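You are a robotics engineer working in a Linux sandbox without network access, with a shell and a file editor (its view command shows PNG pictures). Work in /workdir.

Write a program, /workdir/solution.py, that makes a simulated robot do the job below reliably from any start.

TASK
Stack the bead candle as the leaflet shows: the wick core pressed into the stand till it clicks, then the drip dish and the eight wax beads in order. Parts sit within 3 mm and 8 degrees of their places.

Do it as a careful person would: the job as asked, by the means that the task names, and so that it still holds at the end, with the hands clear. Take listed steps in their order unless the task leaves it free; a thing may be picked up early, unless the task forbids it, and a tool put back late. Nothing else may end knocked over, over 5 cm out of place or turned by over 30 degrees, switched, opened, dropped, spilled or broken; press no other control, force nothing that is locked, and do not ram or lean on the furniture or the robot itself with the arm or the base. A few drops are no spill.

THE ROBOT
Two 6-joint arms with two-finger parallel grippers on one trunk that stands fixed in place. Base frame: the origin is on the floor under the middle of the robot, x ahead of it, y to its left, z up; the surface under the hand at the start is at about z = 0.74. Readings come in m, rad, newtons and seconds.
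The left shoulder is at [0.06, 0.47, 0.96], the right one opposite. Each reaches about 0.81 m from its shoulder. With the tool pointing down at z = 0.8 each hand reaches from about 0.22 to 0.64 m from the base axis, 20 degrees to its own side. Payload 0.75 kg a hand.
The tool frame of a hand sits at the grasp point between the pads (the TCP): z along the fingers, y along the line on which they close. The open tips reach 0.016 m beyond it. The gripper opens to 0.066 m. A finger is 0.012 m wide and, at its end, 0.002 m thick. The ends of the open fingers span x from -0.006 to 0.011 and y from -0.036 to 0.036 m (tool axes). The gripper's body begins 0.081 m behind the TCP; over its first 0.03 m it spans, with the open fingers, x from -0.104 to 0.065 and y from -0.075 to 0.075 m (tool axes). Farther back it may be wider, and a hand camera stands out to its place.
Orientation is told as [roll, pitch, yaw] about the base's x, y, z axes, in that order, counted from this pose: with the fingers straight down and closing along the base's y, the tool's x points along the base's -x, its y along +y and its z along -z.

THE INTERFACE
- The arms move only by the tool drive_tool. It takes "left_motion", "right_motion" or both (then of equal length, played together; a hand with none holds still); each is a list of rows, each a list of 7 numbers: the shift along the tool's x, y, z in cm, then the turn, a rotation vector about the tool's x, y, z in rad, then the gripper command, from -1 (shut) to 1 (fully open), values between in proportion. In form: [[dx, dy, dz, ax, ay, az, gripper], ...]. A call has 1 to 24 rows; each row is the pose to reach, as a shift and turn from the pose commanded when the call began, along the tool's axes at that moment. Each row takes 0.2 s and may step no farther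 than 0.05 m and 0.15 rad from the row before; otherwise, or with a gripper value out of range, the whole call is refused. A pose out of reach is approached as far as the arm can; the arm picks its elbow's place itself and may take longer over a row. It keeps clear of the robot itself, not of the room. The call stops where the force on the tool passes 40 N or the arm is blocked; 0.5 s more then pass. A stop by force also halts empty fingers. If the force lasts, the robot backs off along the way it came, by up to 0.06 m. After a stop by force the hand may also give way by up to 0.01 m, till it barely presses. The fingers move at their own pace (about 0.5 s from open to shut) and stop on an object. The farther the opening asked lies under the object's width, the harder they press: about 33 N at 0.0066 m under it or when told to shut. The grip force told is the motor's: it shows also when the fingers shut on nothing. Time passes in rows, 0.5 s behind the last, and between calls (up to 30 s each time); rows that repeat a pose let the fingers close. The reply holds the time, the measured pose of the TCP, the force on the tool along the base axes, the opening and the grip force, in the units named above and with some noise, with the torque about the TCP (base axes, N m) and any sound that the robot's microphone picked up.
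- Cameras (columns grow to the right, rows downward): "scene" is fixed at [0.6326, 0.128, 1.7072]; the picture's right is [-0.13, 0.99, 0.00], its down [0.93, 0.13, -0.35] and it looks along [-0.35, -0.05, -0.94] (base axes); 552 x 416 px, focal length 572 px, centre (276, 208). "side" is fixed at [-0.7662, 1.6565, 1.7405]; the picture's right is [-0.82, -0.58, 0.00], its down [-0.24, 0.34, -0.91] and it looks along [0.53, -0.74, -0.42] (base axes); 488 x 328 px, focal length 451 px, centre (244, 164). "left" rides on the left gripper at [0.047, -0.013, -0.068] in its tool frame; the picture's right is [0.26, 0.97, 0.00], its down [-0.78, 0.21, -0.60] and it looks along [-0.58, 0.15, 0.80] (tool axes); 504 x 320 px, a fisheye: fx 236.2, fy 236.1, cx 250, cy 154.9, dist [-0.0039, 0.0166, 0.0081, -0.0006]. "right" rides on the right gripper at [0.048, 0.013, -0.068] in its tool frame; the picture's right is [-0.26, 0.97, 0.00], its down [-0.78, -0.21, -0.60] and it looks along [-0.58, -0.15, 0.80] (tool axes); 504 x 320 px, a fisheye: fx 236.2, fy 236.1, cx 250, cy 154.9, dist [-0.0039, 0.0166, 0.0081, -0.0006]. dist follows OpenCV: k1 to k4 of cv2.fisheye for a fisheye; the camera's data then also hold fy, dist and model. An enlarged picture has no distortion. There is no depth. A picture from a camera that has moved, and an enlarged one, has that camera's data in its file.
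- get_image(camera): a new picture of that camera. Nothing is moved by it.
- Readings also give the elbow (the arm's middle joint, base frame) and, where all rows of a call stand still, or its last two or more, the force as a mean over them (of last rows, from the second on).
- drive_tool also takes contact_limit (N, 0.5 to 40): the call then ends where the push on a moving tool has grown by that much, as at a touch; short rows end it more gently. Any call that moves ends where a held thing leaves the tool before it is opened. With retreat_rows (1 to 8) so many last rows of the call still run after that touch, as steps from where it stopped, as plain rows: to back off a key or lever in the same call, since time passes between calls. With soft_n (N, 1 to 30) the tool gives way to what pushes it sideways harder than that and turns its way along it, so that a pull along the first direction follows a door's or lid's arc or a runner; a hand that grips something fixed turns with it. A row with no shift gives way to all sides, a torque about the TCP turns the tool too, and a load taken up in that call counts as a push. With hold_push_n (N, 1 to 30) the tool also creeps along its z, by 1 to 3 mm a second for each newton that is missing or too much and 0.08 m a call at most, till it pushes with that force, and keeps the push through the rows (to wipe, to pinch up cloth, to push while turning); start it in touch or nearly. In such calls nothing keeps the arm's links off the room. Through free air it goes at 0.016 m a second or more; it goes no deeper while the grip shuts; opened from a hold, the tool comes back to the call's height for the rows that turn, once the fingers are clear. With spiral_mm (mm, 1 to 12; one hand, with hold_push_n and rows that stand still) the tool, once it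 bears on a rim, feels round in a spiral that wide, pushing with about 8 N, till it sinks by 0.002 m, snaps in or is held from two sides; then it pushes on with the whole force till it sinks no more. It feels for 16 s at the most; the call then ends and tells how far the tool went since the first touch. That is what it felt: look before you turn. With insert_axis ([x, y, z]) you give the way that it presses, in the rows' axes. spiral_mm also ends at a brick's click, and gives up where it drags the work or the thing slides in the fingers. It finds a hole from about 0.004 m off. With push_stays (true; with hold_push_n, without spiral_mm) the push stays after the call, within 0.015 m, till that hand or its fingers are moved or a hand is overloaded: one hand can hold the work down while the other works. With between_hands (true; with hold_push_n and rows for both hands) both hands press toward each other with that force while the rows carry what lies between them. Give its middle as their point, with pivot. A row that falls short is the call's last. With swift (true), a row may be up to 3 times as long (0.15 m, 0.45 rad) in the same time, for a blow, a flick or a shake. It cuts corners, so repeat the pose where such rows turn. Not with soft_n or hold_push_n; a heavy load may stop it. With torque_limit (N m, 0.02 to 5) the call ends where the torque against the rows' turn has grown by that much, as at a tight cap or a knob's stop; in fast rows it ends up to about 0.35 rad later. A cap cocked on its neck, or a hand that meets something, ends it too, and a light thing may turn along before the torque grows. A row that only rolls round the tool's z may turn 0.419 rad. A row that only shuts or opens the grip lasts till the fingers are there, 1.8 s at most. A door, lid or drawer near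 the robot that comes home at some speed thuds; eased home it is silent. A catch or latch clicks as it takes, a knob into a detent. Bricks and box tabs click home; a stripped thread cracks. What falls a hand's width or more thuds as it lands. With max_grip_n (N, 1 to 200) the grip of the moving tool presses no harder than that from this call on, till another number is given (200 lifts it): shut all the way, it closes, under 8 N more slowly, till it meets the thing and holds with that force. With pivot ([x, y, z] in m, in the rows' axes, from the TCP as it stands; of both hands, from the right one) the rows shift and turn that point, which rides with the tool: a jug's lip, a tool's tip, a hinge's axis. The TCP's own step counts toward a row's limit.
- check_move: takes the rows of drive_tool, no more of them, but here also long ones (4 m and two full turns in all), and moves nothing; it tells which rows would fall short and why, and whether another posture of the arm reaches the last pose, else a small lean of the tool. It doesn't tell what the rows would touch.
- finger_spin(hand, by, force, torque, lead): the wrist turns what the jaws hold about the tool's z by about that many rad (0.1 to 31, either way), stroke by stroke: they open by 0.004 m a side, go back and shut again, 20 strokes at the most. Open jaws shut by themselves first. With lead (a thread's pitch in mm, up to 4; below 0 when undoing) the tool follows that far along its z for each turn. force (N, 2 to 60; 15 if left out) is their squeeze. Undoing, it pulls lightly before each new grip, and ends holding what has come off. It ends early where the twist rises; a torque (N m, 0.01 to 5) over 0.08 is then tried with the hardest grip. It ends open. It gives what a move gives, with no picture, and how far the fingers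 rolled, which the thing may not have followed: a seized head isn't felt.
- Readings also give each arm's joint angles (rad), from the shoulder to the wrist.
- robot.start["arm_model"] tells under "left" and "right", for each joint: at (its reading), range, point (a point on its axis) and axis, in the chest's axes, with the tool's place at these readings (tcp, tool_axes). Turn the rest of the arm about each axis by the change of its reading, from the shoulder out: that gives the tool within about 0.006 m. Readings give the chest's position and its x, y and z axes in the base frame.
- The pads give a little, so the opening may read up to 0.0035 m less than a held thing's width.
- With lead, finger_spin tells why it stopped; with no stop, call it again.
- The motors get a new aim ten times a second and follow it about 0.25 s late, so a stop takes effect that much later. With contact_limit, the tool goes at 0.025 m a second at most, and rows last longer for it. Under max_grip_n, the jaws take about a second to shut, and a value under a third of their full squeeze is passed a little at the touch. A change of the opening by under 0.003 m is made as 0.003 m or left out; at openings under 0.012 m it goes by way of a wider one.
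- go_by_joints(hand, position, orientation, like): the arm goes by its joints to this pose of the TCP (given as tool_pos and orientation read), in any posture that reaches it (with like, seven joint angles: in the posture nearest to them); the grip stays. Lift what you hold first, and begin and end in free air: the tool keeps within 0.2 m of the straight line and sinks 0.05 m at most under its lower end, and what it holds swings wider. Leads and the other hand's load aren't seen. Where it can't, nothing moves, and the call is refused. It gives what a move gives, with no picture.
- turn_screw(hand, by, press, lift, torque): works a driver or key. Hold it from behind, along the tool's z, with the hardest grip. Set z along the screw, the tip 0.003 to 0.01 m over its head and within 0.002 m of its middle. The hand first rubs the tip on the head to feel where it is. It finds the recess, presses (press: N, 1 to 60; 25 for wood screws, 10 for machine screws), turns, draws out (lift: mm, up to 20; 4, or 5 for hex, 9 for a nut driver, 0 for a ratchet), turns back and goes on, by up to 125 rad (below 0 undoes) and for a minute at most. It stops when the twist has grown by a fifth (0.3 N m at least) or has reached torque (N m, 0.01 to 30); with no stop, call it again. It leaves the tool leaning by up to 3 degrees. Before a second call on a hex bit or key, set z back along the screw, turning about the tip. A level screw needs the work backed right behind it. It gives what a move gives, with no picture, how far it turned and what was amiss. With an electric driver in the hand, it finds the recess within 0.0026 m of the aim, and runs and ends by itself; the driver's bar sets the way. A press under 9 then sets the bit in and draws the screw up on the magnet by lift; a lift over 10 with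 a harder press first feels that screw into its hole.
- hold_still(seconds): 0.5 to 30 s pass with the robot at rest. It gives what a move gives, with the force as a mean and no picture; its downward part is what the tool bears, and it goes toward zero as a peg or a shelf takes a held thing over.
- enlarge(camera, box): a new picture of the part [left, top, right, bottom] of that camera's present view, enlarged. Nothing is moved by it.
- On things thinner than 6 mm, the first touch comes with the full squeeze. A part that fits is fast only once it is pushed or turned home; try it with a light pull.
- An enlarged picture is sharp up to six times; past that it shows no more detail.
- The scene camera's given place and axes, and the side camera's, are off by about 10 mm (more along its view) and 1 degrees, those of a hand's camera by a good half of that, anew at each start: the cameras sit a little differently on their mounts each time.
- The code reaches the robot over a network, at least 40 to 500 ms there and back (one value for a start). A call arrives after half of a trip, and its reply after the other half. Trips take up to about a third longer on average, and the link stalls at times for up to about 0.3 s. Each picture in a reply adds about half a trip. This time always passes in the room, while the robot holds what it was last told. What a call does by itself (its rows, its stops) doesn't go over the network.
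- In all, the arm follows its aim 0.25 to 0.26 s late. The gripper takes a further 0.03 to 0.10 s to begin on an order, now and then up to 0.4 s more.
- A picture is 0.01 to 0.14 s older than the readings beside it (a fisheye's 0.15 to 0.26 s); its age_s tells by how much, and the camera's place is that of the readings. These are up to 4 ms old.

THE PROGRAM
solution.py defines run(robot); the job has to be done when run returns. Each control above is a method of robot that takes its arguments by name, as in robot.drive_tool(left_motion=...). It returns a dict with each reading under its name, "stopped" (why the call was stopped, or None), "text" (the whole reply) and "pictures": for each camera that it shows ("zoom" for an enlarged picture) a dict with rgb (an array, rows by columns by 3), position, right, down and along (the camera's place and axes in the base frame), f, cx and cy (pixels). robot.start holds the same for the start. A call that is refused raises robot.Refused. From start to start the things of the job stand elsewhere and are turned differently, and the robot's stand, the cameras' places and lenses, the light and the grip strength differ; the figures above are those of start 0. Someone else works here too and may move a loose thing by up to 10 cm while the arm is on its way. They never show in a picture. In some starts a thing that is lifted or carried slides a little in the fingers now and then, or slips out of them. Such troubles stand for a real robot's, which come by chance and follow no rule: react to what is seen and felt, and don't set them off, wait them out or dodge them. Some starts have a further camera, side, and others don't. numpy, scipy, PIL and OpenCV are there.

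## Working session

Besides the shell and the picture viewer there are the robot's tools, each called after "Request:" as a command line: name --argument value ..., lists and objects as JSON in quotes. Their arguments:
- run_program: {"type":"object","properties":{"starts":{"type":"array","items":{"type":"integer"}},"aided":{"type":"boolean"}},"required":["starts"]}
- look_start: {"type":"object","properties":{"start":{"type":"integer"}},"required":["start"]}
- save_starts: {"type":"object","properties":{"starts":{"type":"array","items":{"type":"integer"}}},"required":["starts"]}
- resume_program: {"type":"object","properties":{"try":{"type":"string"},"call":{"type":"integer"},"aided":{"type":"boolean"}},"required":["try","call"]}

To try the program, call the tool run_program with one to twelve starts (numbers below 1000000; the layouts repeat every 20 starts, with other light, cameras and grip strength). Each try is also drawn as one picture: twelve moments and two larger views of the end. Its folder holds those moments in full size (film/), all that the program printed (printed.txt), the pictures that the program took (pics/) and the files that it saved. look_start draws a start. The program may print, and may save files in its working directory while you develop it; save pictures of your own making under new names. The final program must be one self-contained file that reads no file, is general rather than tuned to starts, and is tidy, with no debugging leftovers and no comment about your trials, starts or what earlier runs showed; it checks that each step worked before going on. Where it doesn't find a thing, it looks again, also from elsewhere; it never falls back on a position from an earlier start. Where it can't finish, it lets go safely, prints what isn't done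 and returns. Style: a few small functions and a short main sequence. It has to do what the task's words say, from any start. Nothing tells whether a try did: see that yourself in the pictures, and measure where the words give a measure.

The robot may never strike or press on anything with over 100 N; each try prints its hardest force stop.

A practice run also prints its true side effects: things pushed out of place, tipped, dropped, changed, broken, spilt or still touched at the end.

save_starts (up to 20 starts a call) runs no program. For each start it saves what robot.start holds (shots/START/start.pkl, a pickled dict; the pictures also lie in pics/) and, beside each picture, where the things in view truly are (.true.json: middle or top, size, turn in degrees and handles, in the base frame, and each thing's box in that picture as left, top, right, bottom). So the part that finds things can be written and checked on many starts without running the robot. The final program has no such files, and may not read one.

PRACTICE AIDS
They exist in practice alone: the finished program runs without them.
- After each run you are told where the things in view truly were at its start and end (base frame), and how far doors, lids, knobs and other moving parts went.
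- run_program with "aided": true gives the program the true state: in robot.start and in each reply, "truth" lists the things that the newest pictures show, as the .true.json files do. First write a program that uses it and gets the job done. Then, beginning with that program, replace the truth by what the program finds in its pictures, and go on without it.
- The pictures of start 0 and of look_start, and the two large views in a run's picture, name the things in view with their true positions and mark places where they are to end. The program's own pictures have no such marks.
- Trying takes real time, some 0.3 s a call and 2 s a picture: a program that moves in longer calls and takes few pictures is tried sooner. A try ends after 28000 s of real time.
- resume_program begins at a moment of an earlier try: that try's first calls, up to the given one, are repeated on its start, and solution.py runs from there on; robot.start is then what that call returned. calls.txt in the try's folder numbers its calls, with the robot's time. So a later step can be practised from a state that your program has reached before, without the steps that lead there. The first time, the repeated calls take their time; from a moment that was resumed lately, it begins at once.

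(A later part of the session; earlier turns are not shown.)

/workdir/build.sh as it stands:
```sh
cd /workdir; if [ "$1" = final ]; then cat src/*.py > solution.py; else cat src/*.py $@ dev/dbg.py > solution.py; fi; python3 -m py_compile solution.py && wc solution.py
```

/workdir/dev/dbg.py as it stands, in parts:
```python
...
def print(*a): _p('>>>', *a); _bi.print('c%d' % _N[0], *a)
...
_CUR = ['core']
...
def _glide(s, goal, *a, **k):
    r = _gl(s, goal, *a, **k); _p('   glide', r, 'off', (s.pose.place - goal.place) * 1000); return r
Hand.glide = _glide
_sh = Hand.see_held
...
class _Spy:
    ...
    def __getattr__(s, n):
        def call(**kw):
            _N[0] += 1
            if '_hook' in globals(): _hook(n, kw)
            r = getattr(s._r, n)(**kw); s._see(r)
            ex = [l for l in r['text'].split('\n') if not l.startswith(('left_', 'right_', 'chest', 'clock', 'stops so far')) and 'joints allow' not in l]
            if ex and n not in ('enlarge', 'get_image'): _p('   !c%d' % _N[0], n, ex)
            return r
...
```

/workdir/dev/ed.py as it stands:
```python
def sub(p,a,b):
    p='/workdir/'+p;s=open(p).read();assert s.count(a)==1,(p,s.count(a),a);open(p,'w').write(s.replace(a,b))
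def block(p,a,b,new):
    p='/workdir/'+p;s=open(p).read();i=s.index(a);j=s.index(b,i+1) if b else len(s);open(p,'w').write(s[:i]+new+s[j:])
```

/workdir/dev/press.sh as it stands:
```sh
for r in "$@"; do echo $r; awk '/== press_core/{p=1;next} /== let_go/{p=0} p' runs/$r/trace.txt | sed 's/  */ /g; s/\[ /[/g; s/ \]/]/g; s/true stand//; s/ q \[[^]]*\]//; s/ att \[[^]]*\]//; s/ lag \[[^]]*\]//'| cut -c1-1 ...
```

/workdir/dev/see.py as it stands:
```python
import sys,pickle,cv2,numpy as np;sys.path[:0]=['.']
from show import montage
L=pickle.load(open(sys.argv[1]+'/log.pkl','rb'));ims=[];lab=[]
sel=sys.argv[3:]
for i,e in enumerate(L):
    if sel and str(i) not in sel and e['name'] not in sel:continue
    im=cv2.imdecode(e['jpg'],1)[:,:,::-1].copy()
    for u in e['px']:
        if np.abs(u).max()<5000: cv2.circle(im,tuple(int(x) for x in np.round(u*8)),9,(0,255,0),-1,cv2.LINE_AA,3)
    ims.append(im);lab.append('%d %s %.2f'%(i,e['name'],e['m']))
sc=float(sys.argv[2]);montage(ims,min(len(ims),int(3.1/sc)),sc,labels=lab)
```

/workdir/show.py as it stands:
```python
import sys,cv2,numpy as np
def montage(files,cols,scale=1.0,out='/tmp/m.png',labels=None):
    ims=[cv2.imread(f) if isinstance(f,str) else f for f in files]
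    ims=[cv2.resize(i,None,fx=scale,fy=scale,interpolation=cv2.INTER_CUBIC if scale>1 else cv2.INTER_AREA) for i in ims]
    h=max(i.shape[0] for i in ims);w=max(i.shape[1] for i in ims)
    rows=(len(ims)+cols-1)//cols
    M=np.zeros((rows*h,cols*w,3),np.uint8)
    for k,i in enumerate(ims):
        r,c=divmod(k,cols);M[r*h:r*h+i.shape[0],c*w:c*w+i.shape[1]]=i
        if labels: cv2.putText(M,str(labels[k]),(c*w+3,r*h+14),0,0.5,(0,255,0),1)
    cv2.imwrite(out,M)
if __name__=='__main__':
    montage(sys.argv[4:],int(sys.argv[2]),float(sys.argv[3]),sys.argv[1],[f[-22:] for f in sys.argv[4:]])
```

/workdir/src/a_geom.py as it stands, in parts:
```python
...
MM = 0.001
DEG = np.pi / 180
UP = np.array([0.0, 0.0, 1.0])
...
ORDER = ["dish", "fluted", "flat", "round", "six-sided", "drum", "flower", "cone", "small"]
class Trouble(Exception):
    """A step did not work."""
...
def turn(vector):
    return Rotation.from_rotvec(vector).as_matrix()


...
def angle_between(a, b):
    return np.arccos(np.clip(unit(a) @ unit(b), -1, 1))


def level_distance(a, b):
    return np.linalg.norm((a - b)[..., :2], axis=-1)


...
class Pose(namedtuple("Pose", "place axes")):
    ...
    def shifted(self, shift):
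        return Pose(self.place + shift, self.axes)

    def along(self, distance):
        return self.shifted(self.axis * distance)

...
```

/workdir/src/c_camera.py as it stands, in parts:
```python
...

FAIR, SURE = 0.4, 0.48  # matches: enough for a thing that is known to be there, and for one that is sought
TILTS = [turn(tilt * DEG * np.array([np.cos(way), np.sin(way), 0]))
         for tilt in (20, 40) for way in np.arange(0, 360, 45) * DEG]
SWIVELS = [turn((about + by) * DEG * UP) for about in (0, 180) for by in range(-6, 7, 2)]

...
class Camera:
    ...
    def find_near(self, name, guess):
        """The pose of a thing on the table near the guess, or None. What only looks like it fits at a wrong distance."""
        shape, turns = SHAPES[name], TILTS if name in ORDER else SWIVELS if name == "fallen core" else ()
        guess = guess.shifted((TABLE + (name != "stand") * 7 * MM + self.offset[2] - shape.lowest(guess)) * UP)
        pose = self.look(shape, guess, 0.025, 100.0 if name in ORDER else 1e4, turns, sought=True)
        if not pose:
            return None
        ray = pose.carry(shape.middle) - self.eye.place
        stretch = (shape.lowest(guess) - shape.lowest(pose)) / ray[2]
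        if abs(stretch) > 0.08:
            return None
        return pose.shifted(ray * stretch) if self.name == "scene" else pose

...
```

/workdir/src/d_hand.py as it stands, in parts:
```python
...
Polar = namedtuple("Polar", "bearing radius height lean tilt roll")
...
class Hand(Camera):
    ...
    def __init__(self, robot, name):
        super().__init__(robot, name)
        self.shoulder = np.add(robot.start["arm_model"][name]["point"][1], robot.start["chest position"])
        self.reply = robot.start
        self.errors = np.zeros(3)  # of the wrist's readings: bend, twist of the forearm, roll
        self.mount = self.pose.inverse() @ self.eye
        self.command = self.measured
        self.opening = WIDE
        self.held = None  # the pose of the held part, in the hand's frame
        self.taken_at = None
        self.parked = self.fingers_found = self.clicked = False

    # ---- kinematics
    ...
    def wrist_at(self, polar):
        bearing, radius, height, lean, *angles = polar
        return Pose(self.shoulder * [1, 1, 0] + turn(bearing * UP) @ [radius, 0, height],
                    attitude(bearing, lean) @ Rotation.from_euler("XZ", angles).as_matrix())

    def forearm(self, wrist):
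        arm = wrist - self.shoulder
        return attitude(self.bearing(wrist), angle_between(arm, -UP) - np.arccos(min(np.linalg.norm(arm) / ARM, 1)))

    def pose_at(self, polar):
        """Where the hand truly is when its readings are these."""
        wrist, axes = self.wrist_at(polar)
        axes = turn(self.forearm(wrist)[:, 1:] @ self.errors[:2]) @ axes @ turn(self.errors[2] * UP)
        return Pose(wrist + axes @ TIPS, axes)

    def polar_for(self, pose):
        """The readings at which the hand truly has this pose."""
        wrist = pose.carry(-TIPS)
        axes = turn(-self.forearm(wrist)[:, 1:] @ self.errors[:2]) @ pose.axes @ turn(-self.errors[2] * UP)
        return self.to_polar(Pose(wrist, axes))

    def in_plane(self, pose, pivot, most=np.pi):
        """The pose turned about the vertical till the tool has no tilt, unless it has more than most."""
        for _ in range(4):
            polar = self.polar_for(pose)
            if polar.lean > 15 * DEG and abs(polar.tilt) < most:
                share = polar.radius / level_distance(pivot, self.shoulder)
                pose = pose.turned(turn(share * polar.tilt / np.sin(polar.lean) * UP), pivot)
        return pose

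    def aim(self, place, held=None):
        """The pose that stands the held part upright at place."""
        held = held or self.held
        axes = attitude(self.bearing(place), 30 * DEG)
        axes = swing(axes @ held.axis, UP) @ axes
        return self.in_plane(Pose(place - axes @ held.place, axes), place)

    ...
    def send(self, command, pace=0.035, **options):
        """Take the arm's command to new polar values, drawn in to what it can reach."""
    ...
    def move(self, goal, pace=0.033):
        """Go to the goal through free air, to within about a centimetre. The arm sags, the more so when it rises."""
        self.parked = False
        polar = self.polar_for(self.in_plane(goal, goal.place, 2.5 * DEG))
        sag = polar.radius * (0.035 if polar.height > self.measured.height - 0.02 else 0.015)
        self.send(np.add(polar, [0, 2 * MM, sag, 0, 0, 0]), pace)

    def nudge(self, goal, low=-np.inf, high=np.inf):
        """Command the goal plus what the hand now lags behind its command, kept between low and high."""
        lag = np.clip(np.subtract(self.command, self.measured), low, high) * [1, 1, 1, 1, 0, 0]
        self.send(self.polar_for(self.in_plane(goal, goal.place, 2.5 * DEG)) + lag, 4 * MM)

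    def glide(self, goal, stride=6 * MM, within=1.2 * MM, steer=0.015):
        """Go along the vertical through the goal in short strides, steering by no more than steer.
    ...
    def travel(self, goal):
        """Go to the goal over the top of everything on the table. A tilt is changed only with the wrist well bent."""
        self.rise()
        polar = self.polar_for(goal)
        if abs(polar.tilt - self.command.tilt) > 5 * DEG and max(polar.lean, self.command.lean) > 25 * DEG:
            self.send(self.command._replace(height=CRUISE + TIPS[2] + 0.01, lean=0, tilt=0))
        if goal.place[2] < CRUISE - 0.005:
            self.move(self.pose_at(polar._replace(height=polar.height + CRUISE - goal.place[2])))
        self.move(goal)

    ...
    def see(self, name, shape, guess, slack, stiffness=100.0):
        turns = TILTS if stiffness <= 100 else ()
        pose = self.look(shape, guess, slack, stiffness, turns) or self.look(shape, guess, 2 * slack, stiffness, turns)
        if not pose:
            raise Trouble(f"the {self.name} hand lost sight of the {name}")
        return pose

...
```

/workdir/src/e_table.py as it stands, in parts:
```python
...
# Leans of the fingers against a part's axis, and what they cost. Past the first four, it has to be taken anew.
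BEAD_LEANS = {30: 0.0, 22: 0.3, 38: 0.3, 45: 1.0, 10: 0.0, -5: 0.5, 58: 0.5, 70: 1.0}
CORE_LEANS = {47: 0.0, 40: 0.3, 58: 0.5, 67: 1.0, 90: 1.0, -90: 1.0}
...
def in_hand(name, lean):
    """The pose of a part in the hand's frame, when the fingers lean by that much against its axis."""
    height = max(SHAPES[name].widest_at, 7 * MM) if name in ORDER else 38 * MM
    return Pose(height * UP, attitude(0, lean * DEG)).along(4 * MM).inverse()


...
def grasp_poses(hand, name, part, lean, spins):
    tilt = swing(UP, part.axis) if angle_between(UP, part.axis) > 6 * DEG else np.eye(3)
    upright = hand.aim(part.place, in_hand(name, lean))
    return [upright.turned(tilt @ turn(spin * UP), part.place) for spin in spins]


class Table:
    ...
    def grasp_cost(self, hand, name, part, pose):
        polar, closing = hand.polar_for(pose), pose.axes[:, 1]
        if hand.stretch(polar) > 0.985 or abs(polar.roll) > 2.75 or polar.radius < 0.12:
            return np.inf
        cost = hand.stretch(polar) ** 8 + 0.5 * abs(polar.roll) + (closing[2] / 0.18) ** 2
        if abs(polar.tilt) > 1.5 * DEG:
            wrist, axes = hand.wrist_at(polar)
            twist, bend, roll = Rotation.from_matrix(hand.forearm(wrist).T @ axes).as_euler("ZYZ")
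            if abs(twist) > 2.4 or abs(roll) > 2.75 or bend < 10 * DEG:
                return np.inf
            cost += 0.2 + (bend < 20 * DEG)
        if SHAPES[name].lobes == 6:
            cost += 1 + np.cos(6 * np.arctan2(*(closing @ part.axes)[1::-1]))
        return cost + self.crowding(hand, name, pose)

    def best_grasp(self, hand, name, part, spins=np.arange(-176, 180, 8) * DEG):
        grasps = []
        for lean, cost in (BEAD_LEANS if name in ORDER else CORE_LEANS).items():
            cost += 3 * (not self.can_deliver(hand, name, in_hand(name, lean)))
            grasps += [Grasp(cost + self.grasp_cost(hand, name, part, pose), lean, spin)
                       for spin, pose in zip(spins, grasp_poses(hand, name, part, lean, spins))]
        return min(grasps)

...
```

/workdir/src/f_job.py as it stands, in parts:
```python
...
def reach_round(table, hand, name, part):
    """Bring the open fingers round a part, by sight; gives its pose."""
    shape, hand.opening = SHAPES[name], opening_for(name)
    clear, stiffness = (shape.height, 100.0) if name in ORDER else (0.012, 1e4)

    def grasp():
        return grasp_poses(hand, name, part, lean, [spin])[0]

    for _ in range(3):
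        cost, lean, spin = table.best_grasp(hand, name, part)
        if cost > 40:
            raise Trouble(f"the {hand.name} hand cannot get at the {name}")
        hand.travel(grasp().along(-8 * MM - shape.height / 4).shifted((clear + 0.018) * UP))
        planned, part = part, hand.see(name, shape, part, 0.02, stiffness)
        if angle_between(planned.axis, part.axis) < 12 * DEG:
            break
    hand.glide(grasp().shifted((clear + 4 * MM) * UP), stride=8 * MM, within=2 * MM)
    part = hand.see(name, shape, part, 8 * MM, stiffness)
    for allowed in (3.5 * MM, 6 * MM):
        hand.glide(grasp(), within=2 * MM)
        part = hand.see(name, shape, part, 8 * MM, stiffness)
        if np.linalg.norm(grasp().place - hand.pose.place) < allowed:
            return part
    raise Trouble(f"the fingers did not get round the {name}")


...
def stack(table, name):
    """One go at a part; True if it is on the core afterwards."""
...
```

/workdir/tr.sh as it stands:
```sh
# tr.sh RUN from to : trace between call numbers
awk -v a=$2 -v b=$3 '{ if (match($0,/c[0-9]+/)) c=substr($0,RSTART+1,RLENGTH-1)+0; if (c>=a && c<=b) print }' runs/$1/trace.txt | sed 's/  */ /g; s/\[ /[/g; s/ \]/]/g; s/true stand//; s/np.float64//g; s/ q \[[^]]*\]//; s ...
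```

```bash
cd /workdir && sh tr.sh 014_start43 585 598 | grep -v "^ c"; sh tr.sh 014_start46 100 113| grep -v "^ c"; for r in runs/014_*; do grep -A12 "left the tool" $r/trace.txt | grep -m3 "" >/dev/null; awk '/^>>> Trouble: stopped/{f=1} f&&/== pick/{g=1} g&&/fit/{print FILENAME,$0;f=0;g=0}' $r/trace.txt | sed 's/  */ /g'; done; sh dev/press.sh 014_start14 014_start41 | head -40
```

```text
 #127 c588 fit stand 0.63 at [455.5 85.1 728.3] d [5.5 -4.9 -11.7] ax [0.6 0.6] | err [-32.3 1.3 -11.7] tilt 0
== stack cone c588 t896
== shows_on_core cone c588 t896
 -> False
== pick cone c588 t896
 #128 c589 fit cone 0.74 at [420.8 -89.6 748.4] d [0.9 -1.4 1.4] ax [0.1 1.4] | err [-35.1 3.6 -0.6] tilt 0
 #129 c589 fit cone 0.74 at [420.9 -89.6 748.4] d [0.9 -1.4 1.4] ax [0.1 1.4] | err [-35.1 3.6 -0.7] tilt 0
== best_grasp cone left c589 t897
 -> Grasp(cost=(0.7696335678938433), lean=30, spin=(0.0))
== best_grasp cone right c589 t898
 -> Grasp(cost=(1.048467953469445), lean=45, spin=(0.0))
== overlook cone left c589 t898
 #130 c592 fit cone 0.63 at [450.8 -85.6 751.9] d [-2.2 3.9 6.4] ax [-0.4 0.5] | err [-5.2 7.5 2.9] tilt 0
 #131 c592 fit cone 0.50 at [451. -85.3 751.7] d [-2.1 3.9 6.2] ax [-0.6 -1.2] | err [-5.1 7.5 2.7] tilt 0
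== best_grasp cone left c592 t904
 -> Grasp(cost=(0.7232821486408656), lean=30, spin=(0.0))
 #132 c596 fit cone 0.19 at [476.4 -84.8 751.3] d [25.7 1. -0.6] ax [0.2 2.] | err [99.4 57.5 2.3] tilt 0
 #133 c596 fit cone 0.29 at [465.2 -78.9 764.6] d [20.1 6.5 10.5] ax [38.8 -0.7] | err [94.3 63. 13.2] tilt 0
 #134 c598 fit cone 0.21 at [435.5 -108.4 799.8] d [-15.8 -22.3 47.9] ax [-4. 4.] | err [57.9 34.3 50.8] tilt 0
 #135 c598 fit cone 0.21 at [433.3 -109.3 789.] d [-13.9 -27.9 35.1] ax [24.7 -28.1] | err [60.2 28.3 37.8] tilt 0
>>> Trouble: the left hand lost sight of the cone
== survey c598 t914
 #18 c103 fit stand 0.82 at [493.4 52.9 742.8] d [-0.7 -1. 2.8] ax [-0.7 3.3] | err [14.1 1.9 2.7] tilt 0
== stack dish c103 t129
== shows_on_core dish c103 t129
 -> False
== pick dish c103 t129
 #19 c104 fit dish 0.64 at [498.4 -153.7 762.8] d [0.4 6.5 15.8] ax [-0.1 3.6] | err [19.4 5.6 14.3] tilt 0
 #20 c104 fit dish 0.67 at [498.6 -155.1 764.] d [0.5 5.8 16.9] ax [-1.7 16.5] | err [19.4 5.5 15.3] tilt 0
== best_grasp dish left c104 t130
 -> Grasp(cost=(11.178400986066265), lean=38, spin=(0.4188790204786391))
== best_grasp dish right c104 t130
 -> Grasp(cost=(1.1772663401213053), lean=38, spin=(0.8377580409572782))
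== overlook dish right c104 t130
 #21 c107 fit dish 0.36 at [478.2 -157.3 735.2] d [-1.1 3.8 -15.3] ax [-0.9 10.2] | err [-0.9 2.7 -13.3] tilt 0
 #22 c107 fit dish 0.56 at [470.1 -163.6 749.3] d [-9.2 -3. -1.3] ax [-1.5 -0.7] | err [-9. -4.6 0.8] tilt 0
== best_grasp dish right c107 t135
 -> Grasp(cost=(0.3361026815282718), lean=38, spin=(0.0))
 #23 c111 fit dish 0.18 at [479. -139.1 758.1] d [8.9 24.4 8.8] ax [-2.5 -1.2] | err [54.8 7.8 9.6] tilt 0
 #24 c111 fit dish 0.29 at [476.9 -182.4 773.] d [8.7 -18.8 23.1] ax [34.6 -0.1] | err [56.2 -35.4 23.3] tilt 0
 #25 c113 fit dish 0.24 at [430.8 -138.6 737.5] d [-39.2 24.6 -11.8] ax [1.5 -6.5] | err [6.9 7.7 -11.] tilt 0
 #26 c113 fit dish 0.30 at [492. -161.6 781.6] d [23.9 2.1 31.6] ax [36.7 0.4] | err [71.5 -14.5 31.8] tilt 0
>>> Trouble: the right hand lost sight of the dish
== survey c113 t145
runs/014_start14/trace.txt #116 c559 fit flower 0.71 at [329.7 394.1 752.4] d [1.9 0.1 5.4] ax [ 2. -0.5] | err [-11.1 6.1 3.4] tilt 0
runs/014_start19/trace.txt #71 c345 fit round 0.78 at [ 387.5 -262.3 734.9] d [ -0.5 -2.4 -12.1] ax [ 0.1 -0.5] | err [ -0.5 8.6 -14.1] tilt 0
runs/014_start41/trace.txt #81 c401 fit round 0.71 at [433.5 -96.1 745.4] d [-0.6 0.2 -1.6] ax [-0.8 1.2] | err [ 6.4 -13.8 -3.6] tilt 0
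runs/014_start41/trace.txt #104 c505 fit six-sided 0.64 at [396.2 365.6 754.2] d [ 0. -0.9 7.1] ax [-1. -3.7] | err [ 0. -14.9 5.1] tilt 0
runs/014_start47/trace.txt #85 c412 fit six-sided 0.74 at [375.8 328.1 762.4] d [ 1.8 -3.8 15.4] ax [0.5 0.5] | err [-13.2 -22.8 13.4] tilt 0
014_start14
 c104 r [382.9 140.5 790.4] F [1.6 2.3 -0.6] w 25.5  [391. 139.]/0 core rel [1. 1. 833.]/1
 c105 r [382.7 140.8 790.6] F [-1. -2.7 0.6] w 25.5  [391. 139.]/0 core rel [0. 0. 833.]/0
 c106 r [384.9 145.1 795.2] F [-2. -4.5 1.2] w 25.5  [391. 139.]/0 core rel [0. 0. 833.]/0
 c107 r [384.9 145.7 791.5] F [-1.4 -2.3 1.2] w 25.5  [391. 139.]/0 core rel [0. 0. 833.]/0
 c108 r [386.3 144.3 790.9] F [-2.5 -3. 0.7] w 25.5  [391. 139.]/0 core rel [0. 0. 833.]/0
 c109 r [387.1 144. 790.8] F [0.7 0.2 -0.2] w 25.5  [391. 139.]/0 core rel [0. 0. 833.]/0
 glide True off [1.7 0.5 0.2]
 c110 r [386.3 144.3 790.5] F [-0.1 1.5 1.7] w 8.3  [391. 139.]/0 core rel [1. -1. 833.]/1
== push right c110 t150
 c111 r [386.3 144.3 790.5] F [-1.6 -1.3 3.] w 8.3  [391. 139.]/0 core rel [1. -1. 833.]/1
 c112 r [386.7 145.1 790.3] F [-5.9 -9.3 9.4] w 8.3  [391. 139.]/0 core rel [1. 0. 833.]/1
 c113 r [386.6 146.5 790.1] F [-5.6 -6.6 10.2] w 8.3  [391. 139.]/0 core rel [2. 3. 833.]/2
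 c114 r [386.7 146.4 790.] F [-3.4 -4.7 10.1] w 8.3  [391. 139.]/0 core rel [2. 3. 833.]/3
 c115 r [386.8 146.4 789.9] F [0.8 3.1 12.1] w 8.3  [391. 139.]/0 core rel [2. 3. 833.]/3
 c116 r [386.6 146. 789.9] F [2.8 6.6 10.6] w 8.3  [391. 139.]/0 core rel [2. 3. 833.]/3
 c117 r [386.4 145.3 789.8] F [2.9 8.6 11.] w 8.3  [391. 139.]/0 core rel [1. 1. 833.]/1
 c118 r [385.9 144.4 789.7] F [2.5 7.8 11.4] w 8.3  [391. 139.]/0 core rel [1. -1. 833.]/1
 c119 r [385.8 144.3 789.5] F [1. 4.8 14.5] w 8.3  [391. 139.]/0 core rel [0. -1. 833.]/1
 !c120 drive_tool ['heard: snap']
 c120 r [385.8 144.7 788.8] F [0.5 4.7 19.1] w 8.3  [391. 139.]/0 core rel [0. -1. 832.]/1
 c121 r [385.9 144.7 788.9] F [-1.4 -1.5 4.8] w 8.3  [391. 139.]/0 core rel [0. 0. 832.]/0
014_start41
 c82 r [497.7 106.3 791.2] F [0.5 0.3 0.7] w 24.4  [495. 105.]/0 core rel [0. 0. 833.]/0
 c83 r [494.6 102.1 781.] F [1.7 2.7 0.1] w 24.4  [495. 105.]/0 core rel [0. 0. 833.]/0
 c84 r [495. 103.1 781.7] F [0.6 0. 0.6] w 24.4  [495. 105.]/0 core rel [0. 0. 833.]/0
 glide True off [-0.4 -0.8 -7.1]
 c85 r [495.2 103. 781.6] F [-3.9 -3.4 1.3] w 8.5  [495. 105.]/0 core rel [0. -1. 833.]/0
== push right c85 t125
 c86 r [495.5 103.4 781.6] F [-3.2 -3.9 2.8] w 8.5  [495. 105.]/0 core rel [0. 0. 833.]/0
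 c87 r [495.7 103.8 781.3] F [-7.9 -10. 7.4] w 8.5  [495. 105.]/0 core rel [1. 1. 833.]/1
 c88 r [496.4 104.5 781.2] F [-5.1 -5.9 8.3] w 8.5  [495. 105.]/0 core rel [2. 2. 833.]/2
 c89 r [496.7 104.7 780.8] F [-3.6 -5. 9.1] w 8.5  [495. 105.]/0 core rel [3. 3. 833.]/3
 c90 r [496.6 104.4 780.6] F [-0.2 -1.4 10.6] w 8.5  [495. 105.]/0 core rel [3. 3. 833.]/3
 c91 r [496.1 104.1 780.8] F [2. 3.3 9.4] w 8.5  [495. 105.]/0 core rel [2. 2. 833.]/2
 c92 r [496. 103.9 780.6] F [5.2 5.3 12.6] w 8.5  [495. 105.]/0 core rel [1. 1. 833.]/2
 c93 r [496. 103.7 780.6] F [5.4 6.7 14.2] w 8.5  [495. 105.]/0 core rel [1. 1. 833.]/1
 !c94 drive_tool ['heard: snap']
 c94 r [495.3 102.8 779.8] F [6.7 7.4 12.5] w 8.5  [495. 105.]/0 core rel [0. -1. 832.]/0
 c95 r [495.2 102.9 779.4] F [-0.1 1.1 0.4] w 8.1  [495. 105.]/0 core rel [0. 0. 832.]/0
```

```bash
cd /workdir && cat > dev/stats.py <<'E'
import sys,pickle,glob,numpy as np,re
# lowest accepted matches per shape (best fit per call)
R={}
for r in sorted(glob.glob('runs/%s_*'%sys.argv[1])):
    B={}
    for l in open(r+'/trace.txt'):
        m=re.match(r'\s+#(\d+) c(\d+) fit (.*?) ([\d.]+) at',l)
        if m:
            k=(m[2],m[3]);B[k]=max(B.get(k,(0,0)),(float(m[4]),int(m[1])))
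    for (c,n),(m,i) in B.items(): R.setdefault(n,[]).append((m,r.split('start')[1],i))
for n,v in R.items():
    v.sort();print(n,len(v),'med',v[len(v)//2][0],' '.join('%.2f:%s#%d'%x for x in v[:7]))
E
python3 dev/stats.py 014; for r in runs/014_*; do echo -n "$r pushes $(grep -c '== push' $r/trace.txt) setdown $(grep -c '== set_down' $r/trace.txt) onCore $(grep -A1 '== shows_on' $r/trace.txt | grep -c True) glideFalse $(grep -c 'glide False' $r/trace.txt) "; grep errors $r/trace.txt | sed 's/offset.*//; s/  */ /g' | tr '\n' ' '; echo; done
```

```text
stand 169 med 0.82 0.16:47#2 0.37:43#2 0.59:43#150 0.59:48#2 0.63:43#97 0.63:43#111 0.63:43#127
Fingers 24 med 0.83 0.76:47#1 0.76:49#5 0.77:44#1 0.78:43#1 0.80:17#5 0.80:47#6 0.81:19#5
STAND 63 med 0.68 0.57:43#18 0.59:41#17 0.60:17#17 0.61:14#18 0.62:40#17 0.62:47#18 0.62:49#17
core 61 med 0.62 0.56:44#10 0.57:17#10 0.57:46#10 0.57:46#11 0.57:49#10 0.58:41#9 0.58:48#10
CORE_FOOT 27 med 0.55 0.50:17#16 0.50:44#16 0.50:49#14 0.51:46#14 0.53:14#17 0.53:41#14 0.53:44#14
dish 113 med 0.57 0.29:46#24 0.30:46#26 0.47:46#35 0.47:46#37 0.47:46#40 0.50:44#27 0.50:44#29
CORE_TIP 212 med 0.59 0.48:43#160 0.49:43#162 0.49:43#164 0.49:49#146 0.50:40#142 0.50:48#88 0.51:44#59
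fluted 108 med 0.69 0.51:41#47 0.52:19#45 0.52:43#46 0.52:46#57 0.52:50#47 0.53:44#45 0.54:14#48
flat 112 med 0.61 0.28:44#51 0.43:43#54 0.47:44#62 0.48:48#61 0.49:14#62 0.49:19#60 0.49:41#61
round 126 med 0.63 0.46:43#76 0.47:47#72 0.47:47#75 0.48:14#74 0.48:43#71 0.48:43#73 0.49:14#77
six-sided 148 med 0.72 0.18:43#83 0.21:43#81 0.36:17#111 0.42:43#78 0.49:17#133 0.57:17#119 0.58:17#85
drum 101 med 0.67 0.43:49#95 0.56:44#104 0.56:46#113 0.57:19#111 0.57:48#103 0.59:14#105 0.59:43#110
flower 107 med 0.7 0.58:43#126 0.58:48#117 0.58:49#119 0.59:47#127 0.59:50#117 0.60:14#128 0.60:40#115
cone 103 med 0.65 0.21:43#135 0.29:43#133 0.50:49#133 0.51:41#158 0.52:14#142 0.53:46#141 0.53:50#131
small 100 med 0.68 0.55:49#147 0.57:50#145 0.58:40#143 0.58:41#172 0.59:43#165 0.59:46#155 0.59:47#155
runs/014_start14 pushes 2 setdown 1 onCore 0 glideFalse 0  errors [ 0.5 -1.3 -1.6]   errors [0.5 1.1 2.4]  
runs/014_start17 pushes 2 setdown 0 onCore 0 glideFalse 0  errors [ 2.2 -1. -0.7]   errors [0.7 2.5 1.5]  
runs/014_start19 pushes 2 setdown 0 onCore 0 glideFalse 0  errors [ 1.7 -5.1 0.3]   errors [0.1 1.4 1.8]  
runs/014_start40 pushes 2 setdown 0 onCore 0 glideFalse 0  errors [-1.5 -6.4 -1.2]   errors [ 1. -2. 2.7]  
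runs/014_start41 pushes 2 setdown 1 onCore 0 glideFalse 1  errors [-0. -3. 1.8]   errors [0.2 0.3 0.7]  
runs/014_start43 pushes 2 setdown 0 onCore 0 glideFalse 0  errors [1.3 0.7 2.3]   errors [ 2.2 -0.7 2.1]  
runs/014_start44 pushes 2 setdown 0 onCore 0 glideFalse 2  errors [-0.8 3.5 0.9]   errors [-1.4 1.8 0.8]  
runs/014_start46 pushes 2 setdown 0 onCore 0 glideFalse 0  errors [ 3.1 -1.2 -0.3]   errors [ 1.3 0.2 -1.1]  
runs/014_start47 pushes 2 setdown 0 onCore 0 glideFalse 0  errors [-1.4 -2.4 -2.4]   errors [-0.3 -3.2 1.4]  
runs/014_start48 pushes 2 setdown 0 onCore 0 glideFalse 0  errors [-1.3 1. -5.9]   errors [1.8 0.8 0. ]  
runs/014_start49 pushes 2 setdown 0 onCore 0 glideFalse 0  errors [1.5 0.7 2.8]   errors [1.3 0.1 3.4]  
runs/014_start50 pushes 2 setdown 0 onCore 0 glideFalse 0  errors [ 0.4 -1. -3.9]   errors [-0. 3.4 4.6]  
```

```bash
cd /workdir && f(){ grep -E "#($2) " runs/014_start$1/trace.txt | sed 's/  */ /g' | cut -c1-150; }; f 43 '2|3|54|7[89]|8[0-5]'; f 47 '2|3'; f 44 '5[0-3]'; f 49 '9[4-8]'; python3 dev/see.py runs/014_start43 0.6 2 54 76 78 81 85 160; cp /tmp/m.png /tmp/a.png;  python3 dev/see.py runs/014_start49 0.6 95 97; cp /tmp/m.png /tmp/b.png; python3 dev/see.py runs/014_start44 0.6 51 53 62; cp /tmp/m.png /tmp/c.png; python3 - <<'E'
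import cv2,numpy as np
a,b,c=[cv2.imread('/tmp/%s.png'%k) for k in 'abc']
h=max(b.shape[0],c.shape[0]);W=max(a.shape[1],b.shape[1]+c.shape[1])
M=np.zeros((a.shape[0]+h,W,3),np.uint8);M[:a.shape[0],:a.shape[1]]=a;M[a.shape[0]:a.shape[0]+b.shape[0],:b.shape[1]]=b;M[a.shape[0]:a.shape[0]+c.shape[0],b.shape[1]:b.shape[1]+c.shape[1]]=c
cv2.imwrite('/tmp/m.png',M)
E
```

```text
 #2 c11 fit stand 0.37 at [475. 92.1 760.6] d [23.6 3.9 20.6] ax [-3.4 -3.2] | err [-14. 7.2 20.5] tilt 0
 #3 c15 fit stand 0.73 at [490. 84.9 742.7] d [ 2. -1. 2.7] ax [-0.4 1.1] | err [1.9 1.3 2.7] tilt 0
 #54 c261 fit flat 0.43 at [507. 344.6 745.4] d [ 2. -0.4 -1. ] ax [-0.7 -0.7] | err [-4.1 1.5 -3.6] tilt 0
 #78 c377 fit six-sided 0.42 at [322.4 413.2 756.6] d [-5.4 1.2 9.6] ax [1.3 0.2] | err [-38.4 2.2 7.6] tilt 0
 #79 c377 fit six-sided 0.40 at [322.6 413.2 753.4] d [-4.4 1.2 6.3] ax [8. 0.7] | err [-37.4 2.2 4.3] tilt 0
 #80 c380 fit six-sided 0.16 at [456.2 15.1 723.9] d [ 4.4 15.6 -21.3] ax [1.1 4.9] | err [ 95.3 -395.3 -25.1] tilt 0
 #81 c380 fit six-sided 0.21 at [449.3 -13.9 734.5] d [ -2.5 -18.6 -12.3] ax [ 0.7 -36.8] | err [ 88.4 -429.4 -16.1] tilt 0
 #82 c388 fit six-sided 0.18 at [469.8 174.9 741.4] d [ 18.1 -36.2 -3.9] ax [1. 5.1] | err [ 109. -235.5 -7.6] tilt 0
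 #83 c388 fit six-sided 0.18 at [456.2 183.3 759.2] d [ 6.7 -28.3 13.5] ax [19.8 1.1] | err [ 97.6 -227.6 9.8] tilt 0
 #84 c392 fit six-sided 0.75 at [352.6 416.3 751.9] d [-1.4 -3.8 6.6] ax [ 0.3 -0.6] | err [-8.4 5.2 2.9] tilt 0
 #85 c392 fit six-sided 0.48 at [353. 417. 751.8] d [-1.5 -4. 6.5] ax [-4. -7.9] | err [-8.5 5. 2.8] tilt 0
 #2 c11 fit stand 0.16 at [470. 103.9 758.5] d [ 1.3 32.3 18.5] ax [-0.3 -3. ] | err [-12.1 10. 18.5] tilt 0
 #3 c15 fit stand 0.73 at [482.1 105. 739.8] d [ 4.1 -1.1 -0.2] ax [-0.7 -2.8] | err [-0.1 11.2 -0.3] tilt 0
 #50 c237 fit flat 0.62 at [335.2 258.6 748.1] d [-3.6 0.8 -0.1] ax [-0.6 0.5] | err [ 3.1 12.6 -0.9] tilt 0
 #51 c241 fit flat 0.28 at [342.8 279.4 756.4] d [ 7.5 20.4 8.2] ax [-2. -4.6] | err [-7.4 9. 7.4] tilt 0
 #52 c241 fit flat 0.21 at [348.7 276.1 751.9] d [14.3 18.6 3.6] ax [ 8.4 12.6] | err [-0.6 7.2 2.7] tilt 0
 #53 c243 fit flat 0.66 at [352.9 276.1 747.1] d [17.7 17.5 -1. ] ax [-0.6 -0.2] | err [ 2.8 6.1 -1.9] tilt 0
 #94 c450 fit drum 0.65 at [ 534.3 -258.7 737. ] d [ 4. -2.7 -2.4] ax [0.3 0.1] | err [-4.6 -3.6 -3. ] tilt 0
 #95 c455 fit drum 0.43 at [ 532.6 -257.4 738. ] d [-1.6 1.3 1. ] ax [0.8 0.6] | err [-6.3 -2.3 -2. ] tilt 0
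 #96 c455 fit drum 0.21 at [ 534.8 -256.2 728.5] d [ 2.9 2.2 -8.9] ax [19.4 -1.8] | err [ -1.8 -1.4 -11.9] tilt 0
 #97 c461 fit drum 0.66 at [ 533.8 -257. 737. ] d [ 1.1 0.3 -0.9] ax [0.5 0.1] | err [-5.1 -2. -3. ] tilt 0
 #98 c468 fit drum 0.70 at [ 534.8 -254.7 767.7] d [0.1 0. 0.3] ax [-0.1 0.1] | err [-5.2 -1.7 -2.3] tilt 0
```

View /tmp/m.png

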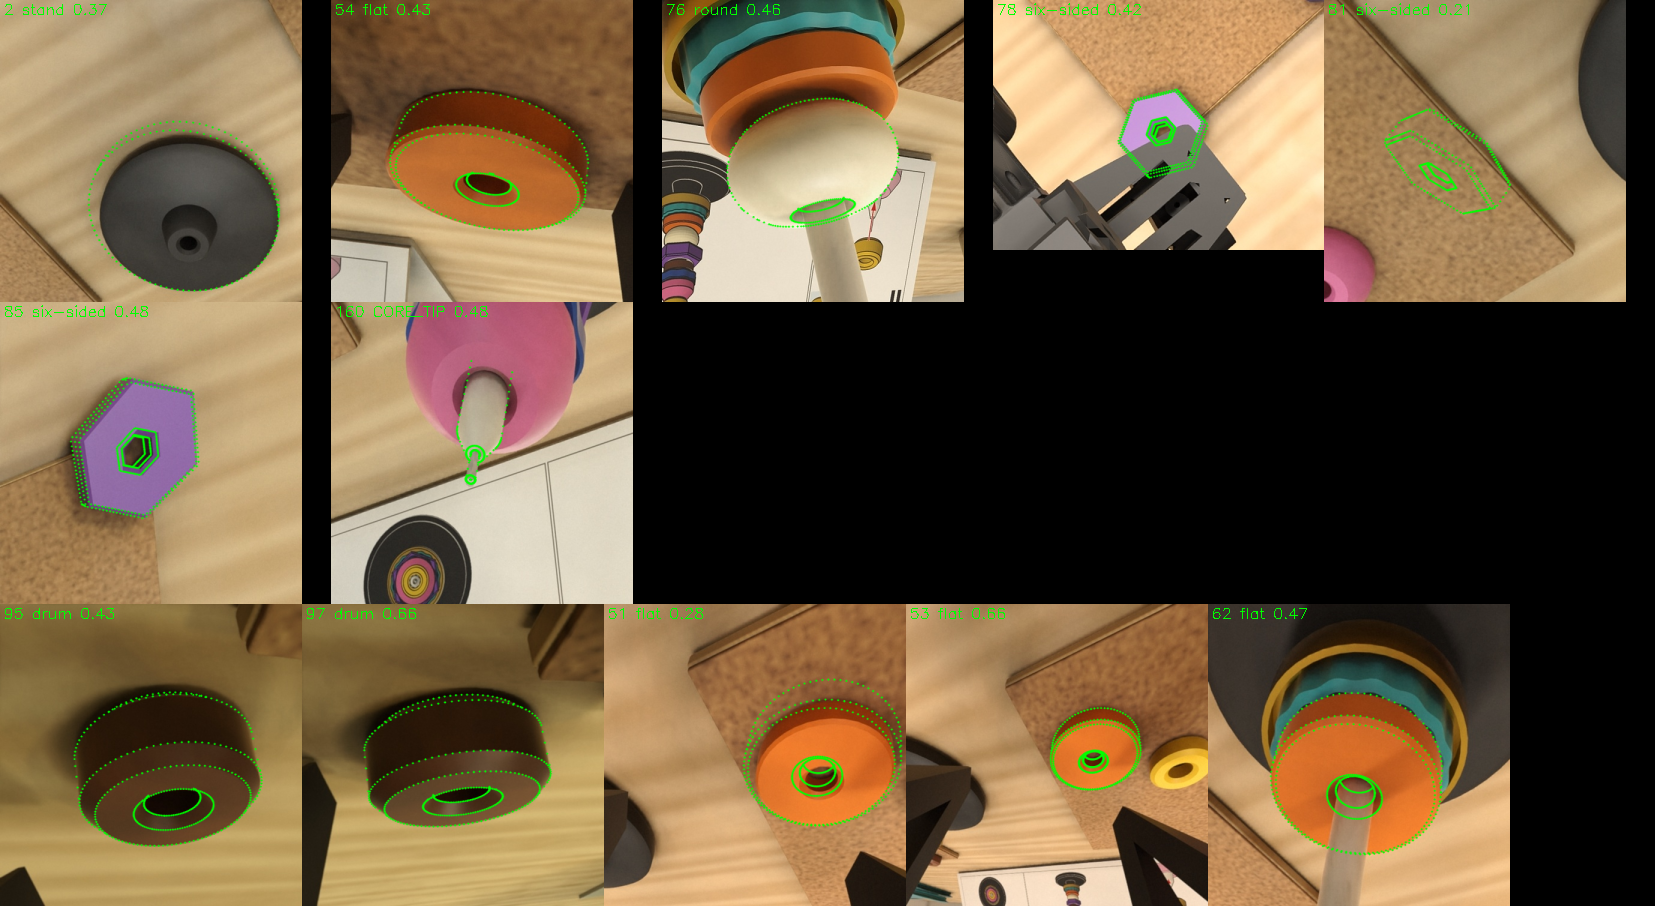

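```bash
cd /workdir && rm -rf src_v3 && cp -r src src_v3 && python3 - <<'E'
import sys;sys.path[:0]=['dev']
from ed import *
H='src/d_hand.py'
block(H,'    def in_plane(self','    def aim(self','''    def wrist_angles(self, polar):
        """The wrist's twist, bend and roll."""
        wrist, axes = self.wrist_at(polar)
        turned = self.forearm(wrist).T @ axes
        return np.arctan2(turned[1, 2], turned[0, 2]), angle_between(turned[2], UP), np.arctan2(turned[2, 1], -turned[2, 0])

    def target(self, goal):
        """The readings to steer for: a tilt that is slight, or would spin a nearly straight wrist, is left out."""
        polar = self.polar_for(goal)
        if abs(polar.tilt) < 2.5 * DEG or self.wrist_angles(polar)[1] < 10 * DEG:
            for _ in range(3):
                polar = polar._replace(tilt=0)
                out, aside, up = (goal.place - self.pose_at(polar).place) @ turn(polar.bearing * UP)
                polar = Polar(*np.add(polar, [aside / level_distance(goal.place, self.shoulder), out, up, 0, 0, 0]))
        return polar

    def in_plane(self, pose, pivot):
        """The pose turned about the vertical till the tool has no tilt."""
        for _ in range(4):
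            polar = self.polar_for(pose)
            if polar.lean > 15 * DEG:
                share = polar.radius / level_distance(pivot, self.shoulder)
                pose = pose.turned(turn(share * polar.tilt / np.sin(polar.lean) * UP), pivot)
        return pose

''')
sub(H,'polar = self.polar_for(self.in_plane(goal, goal.place, 2.5 * DEG))','polar = self.target(goal)')
sub(H,'self.send(self.polar_for(self.in_plane(goal, goal.place, 2.5 * DEG)) + lag','self.send(self.target(goal) + lag')
sub(H,'''        polar = self.polar_for(goal)
        if abs(polar.tilt - self''','''        polar = self.target(goal)
        if abs(polar.tilt - self''')
sub(H,'''        self.taken_at = None
''','''        self.taken_at = None
        self.tried = []  # the part and lean of each grasp so far
''')
T='src/e_table.py'
sub(T,'''            wrist, axes = hand.wrist_at(polar)
            twist, bend, roll = Rotation.from_matrix(hand.forearm(wrist).T @ axes).as_euler("ZYZ")
            if abs(twist) > 2.4 or abs(roll) > 2.75 or bend < 10 * DEG:''','''            twist, bend, roll = hand.wrist_angles(polar)
            if abs(twist) > 2.4 or abs(roll) > 2.75 or bend < 14 * DEG:''')
sub(T,'-5: 0.5, 58','-5: 0.5, -20: 1.0, 58')
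sub(T,'''in_hand(name, lean)))
            grasps''','''in_hand(name, lean))) + 0.5 * hand.tried.count((name, lean)) ** 2
            grasps''')
J='src/f_job.py'
block(J,'    def grasp():','    hand.glide(grasp().shifted((clear','''    def grasp():
        return Pose(grasp_poses(hand, name, part, lean, [spin])[0].place, planned.axes)

    for _ in range(3):
        cost, lean, spin = table.best_grasp(hand, name, part)
        if cost > 40:
            raise Trouble(f"the {hand.name} hand cannot get at the {name}")
        planned, = grasp_poses(hand, name, part, lean, [spin])
        hand.travel(planned.along(-8 * MM - clear / 4).shifted((clear + 0.018) * UP))
        before, part = part, hand.see(name, shape, part, 0.02, stiffness)
        if angle_between(before.axis, part.axis) < 8 * DEG and level_distance(before.place, part.place) < 0.02:
            break
    hand.tried.append((name, lean))
''')
E
grep -n "shape.height / 4" src_v3/f_job.py; cat dev/t5.py
```

```text
33:        hand.travel(grasp().along(-8 * MM - shape.height / 4).shifted((clear + 0.018) * UP))
import sys,time;sys.path[:0]=['dev','.']
from lib import *
def alltruth(s):
    t={}
    for c in ('left','right','side','scene'):
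        try:
            for x in json.load(open(f'/workdir/shots/{s}/pics/000_{c}.true.json'))['things']:
                n=x['name'];t[n if 'board' in n or 'leaflet' in n else {'iron':'stand','drip':'dish','wick':'core'}.get(n.split()[0],n.split()[0])]=x
        except FileNotFoundError: pass
    return t
def truepose(t,n):
    c=np.array(t[n]['centre']);best=(9,0)
    for b in ('bead board','core board'):
        R=turn(t[b]['yaw']*DEG*UP);l=(c-t[b]['centre'])@R;d=abs(l[:2])-np.array(t[b]['size'][:2])/2;k=d.argmax()
        if abs(d[k])<best[0]:best=(abs(d[k]),R[:,k]*np.sign(l[k]))
    ax=turn(np.cross(UP,best[1])*t[n]['tilt']*DEG)@turn(t[n]['yaw']*DEG*UP)
    return Pose(c,ax).along(-SHAPES[n].height/2)
if __name__=='__main__':
  for s in map(int,sys.argv[1:]) if sys.argv[1:] else range(20):
    class R: start=start(s)
    T=Table(R);t=alltruth(s);T.stand=np.r_[t['stand']['centre'][:2],TABLE]
    for i,n in enumerate(ORDER):
        if n not in t: print(s,n,'missing');continue
        T.places={m:np.r_[t[m]['centre'][:2],TABLE] for m in ORDER[i:] if m in t}
        p=truepose(t,n);t0=time.time();g=[(T.best_grasp(h,n,p),h.name,h) for h in T.hands];b,hn,h=min(g,key=lambda e:e[0])
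        if b.cost>1.5:
            pose=grasp_poses(h,n,p,b.lean,[b.spin])[0];pol=h.polar_for(pose)
            print(s,n,hn[0],'tilt',t[n]['tilt'],'dir %.0f cost %.1f crowd %.1f lean %d spin %.0f'%(np.arctan2(*p.axis[1::-1])/DEG,b.cost,T.crowding(h,n,pose),b.lean,b.spin/DEG),'att',np.round(np.array(pol[3:])/DEG),'thr',T.can_deliver(h,n,in_hand(n,b.lean)))
```

```bash
cd /workdir && python3 - <<'E'
import sys;sys.path[:0]=['dev']
from ed import *
sub('src/f_job.py','-8 * MM - clear / 4','-8 * MM - shape.height / 4')
C='src/c_camera.py'
block(C,'FAIR, SURE =','SWIVELS =','''FAIR, SURE = 0.38, 0.48  # matches: enough for a thing that is known to be there, and for one that is sought
WAYS = np.array([turn(heading * DEG * UP)[0] for heading in range(0, 360, 15)])
TILTS = [turn(tilt * DEG * way) for tilt in (20, 40) for way in WAYS[::3]]
ON_EDGE = [turn(tilt * DEG * way) for tilt in (65, 90) for way in WAYS[::2]]
''')
sub(C,'TILTS if name in ORDER else SWIVELS','TILTS + ON_EDGE if name in ORDER else SWIVELS')
E
python3 dev/t5.py; cat > dev/drop.py <<'E'


import inspect as _in, random as _rd
_DROP = {'core': 1}
_STOP = 'dish'
def _hook(n, kw):
    if _CUR[0] == _STOP: raise RuntimeError('enough')
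    rows = kw.get('left_motion') or kw.get('right_motion')
    fs = [f.function for f in _in.stack(0)]
    if n == 'drive_tool' and _DROP.get(_CUR[0]) and len(rows) > 3 and ('thread' in fs or 'insert_core' in fs) and 'glide' not in fs:
        _DROP[_CUR[0]] -= 1
        k = _rd.randrange(1, len(rows)); del rows[k:]
        rows += [rows[-1][:6] + [min(1, rows[-1][6] + .8)]] * 3
        del rows[:-24]
        return True
E
python3 - <<'E'
import sys;sys.path[:0]=['dev']
from ed import *
sub('dev/dbg.py',"if '_hook' in globals(): _hook(n, kw)","hooked = '_hook' in globals() and _hook(n, kw)")
sub('dev/dbg.py',"            return r\n        return call","            if hooked: r = dict(r, stopped='test drop')\n            return r\n        return call")
E
sh build.sh dev/drop.py
```

```text
1 round r tilt 27 dir -87 cost 4.0 crowd 0.0 lean 10 spin 64 att [  7. -36. -76.] thr False
2 small l tilt 38 dir -82 cost 4.6 crowd 0.0 lean 70 spin -40 att [22. 24. 44.] thr False
3 round r tilt 29 dir -92 cost 2.4 crowd 0.0 lean 45 spin -128 att [-11.  12. 134.] thr True
4 round r tilt 32 dir -180 cost 1.7 crowd 0.0 lean 38 spin 128 att [  -2.   -6. -131.] thr True
5 six-sided l tilt 19 dir 85 cost 1.7 crowd 0.0 lean 30 spin 96 att [  -9.  -11. -101.] thr True
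8 round r tilt 40 dir -178 cost 1.8 crowd 0.2 lean 38 spin 136 att [   3.   -1. -136.] thr True
9 drum r tilt 0 dir 0 cost 2.2 crowd 1.2 lean 45 spin 0 att [45.  0. -0.] thr True
10 cone r tilt 20 dir 90 cost 1.6 crowd 0.0 lean 45 spin 32 att [ 21. -15. -35.] thr True
14 dish r tilt 15 dir 90 cost 2.3 crowd 0.1 lean 45 spin 40 att [ 21. -22. -42.] thr True
14 round r tilt 0 dir 0 cost 2.0 crowd 0.3 lean 45 spin 48 att [ 19. -42. -63.] thr True
14 six-sided l tilt 18 dir 89 cost 1.7 crowd 0.0 lean 22 spin 56 att [ 11.  -0. -56.] thr True
14 flower l tilt 24 dir 179 cost 4.2 crowd 0.0 lean -20 spin 24 att [  4.  -0. -24.] thr False
14 cone r tilt 19 dir 90 cost 1.8 crowd 0.0 lean 45 spin 24 att [ 24. -10. -26.] thr True
16 drum r tilt 38 dir -180 cost 1.5 crowd 0.0 lean 38 spin 128 att [   1.   -1. -128.] thr True
17 six-sided l tilt 23 dir -176 cost 4.6 crowd 0.0 lean -20 spin 24 att [  4.   2. -21.] thr False
18 round r tilt 41 dir -180 cost 1.7 crowd 0.0 lean 38 spin 128 att [   5.   -1. -129.] thr True
18 drum r tilt 40 dir 90 cost 4.6 crowd 0.0 lean 58 spin 24 att [ 20.  -1. -28.] thr False
18 small l tilt 43 dir -90 cost 4.8 crowd 0.0 lean 70 spin -48 att [18. 21. 55.] thr False
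 1175  7082 57914 solution.py
```

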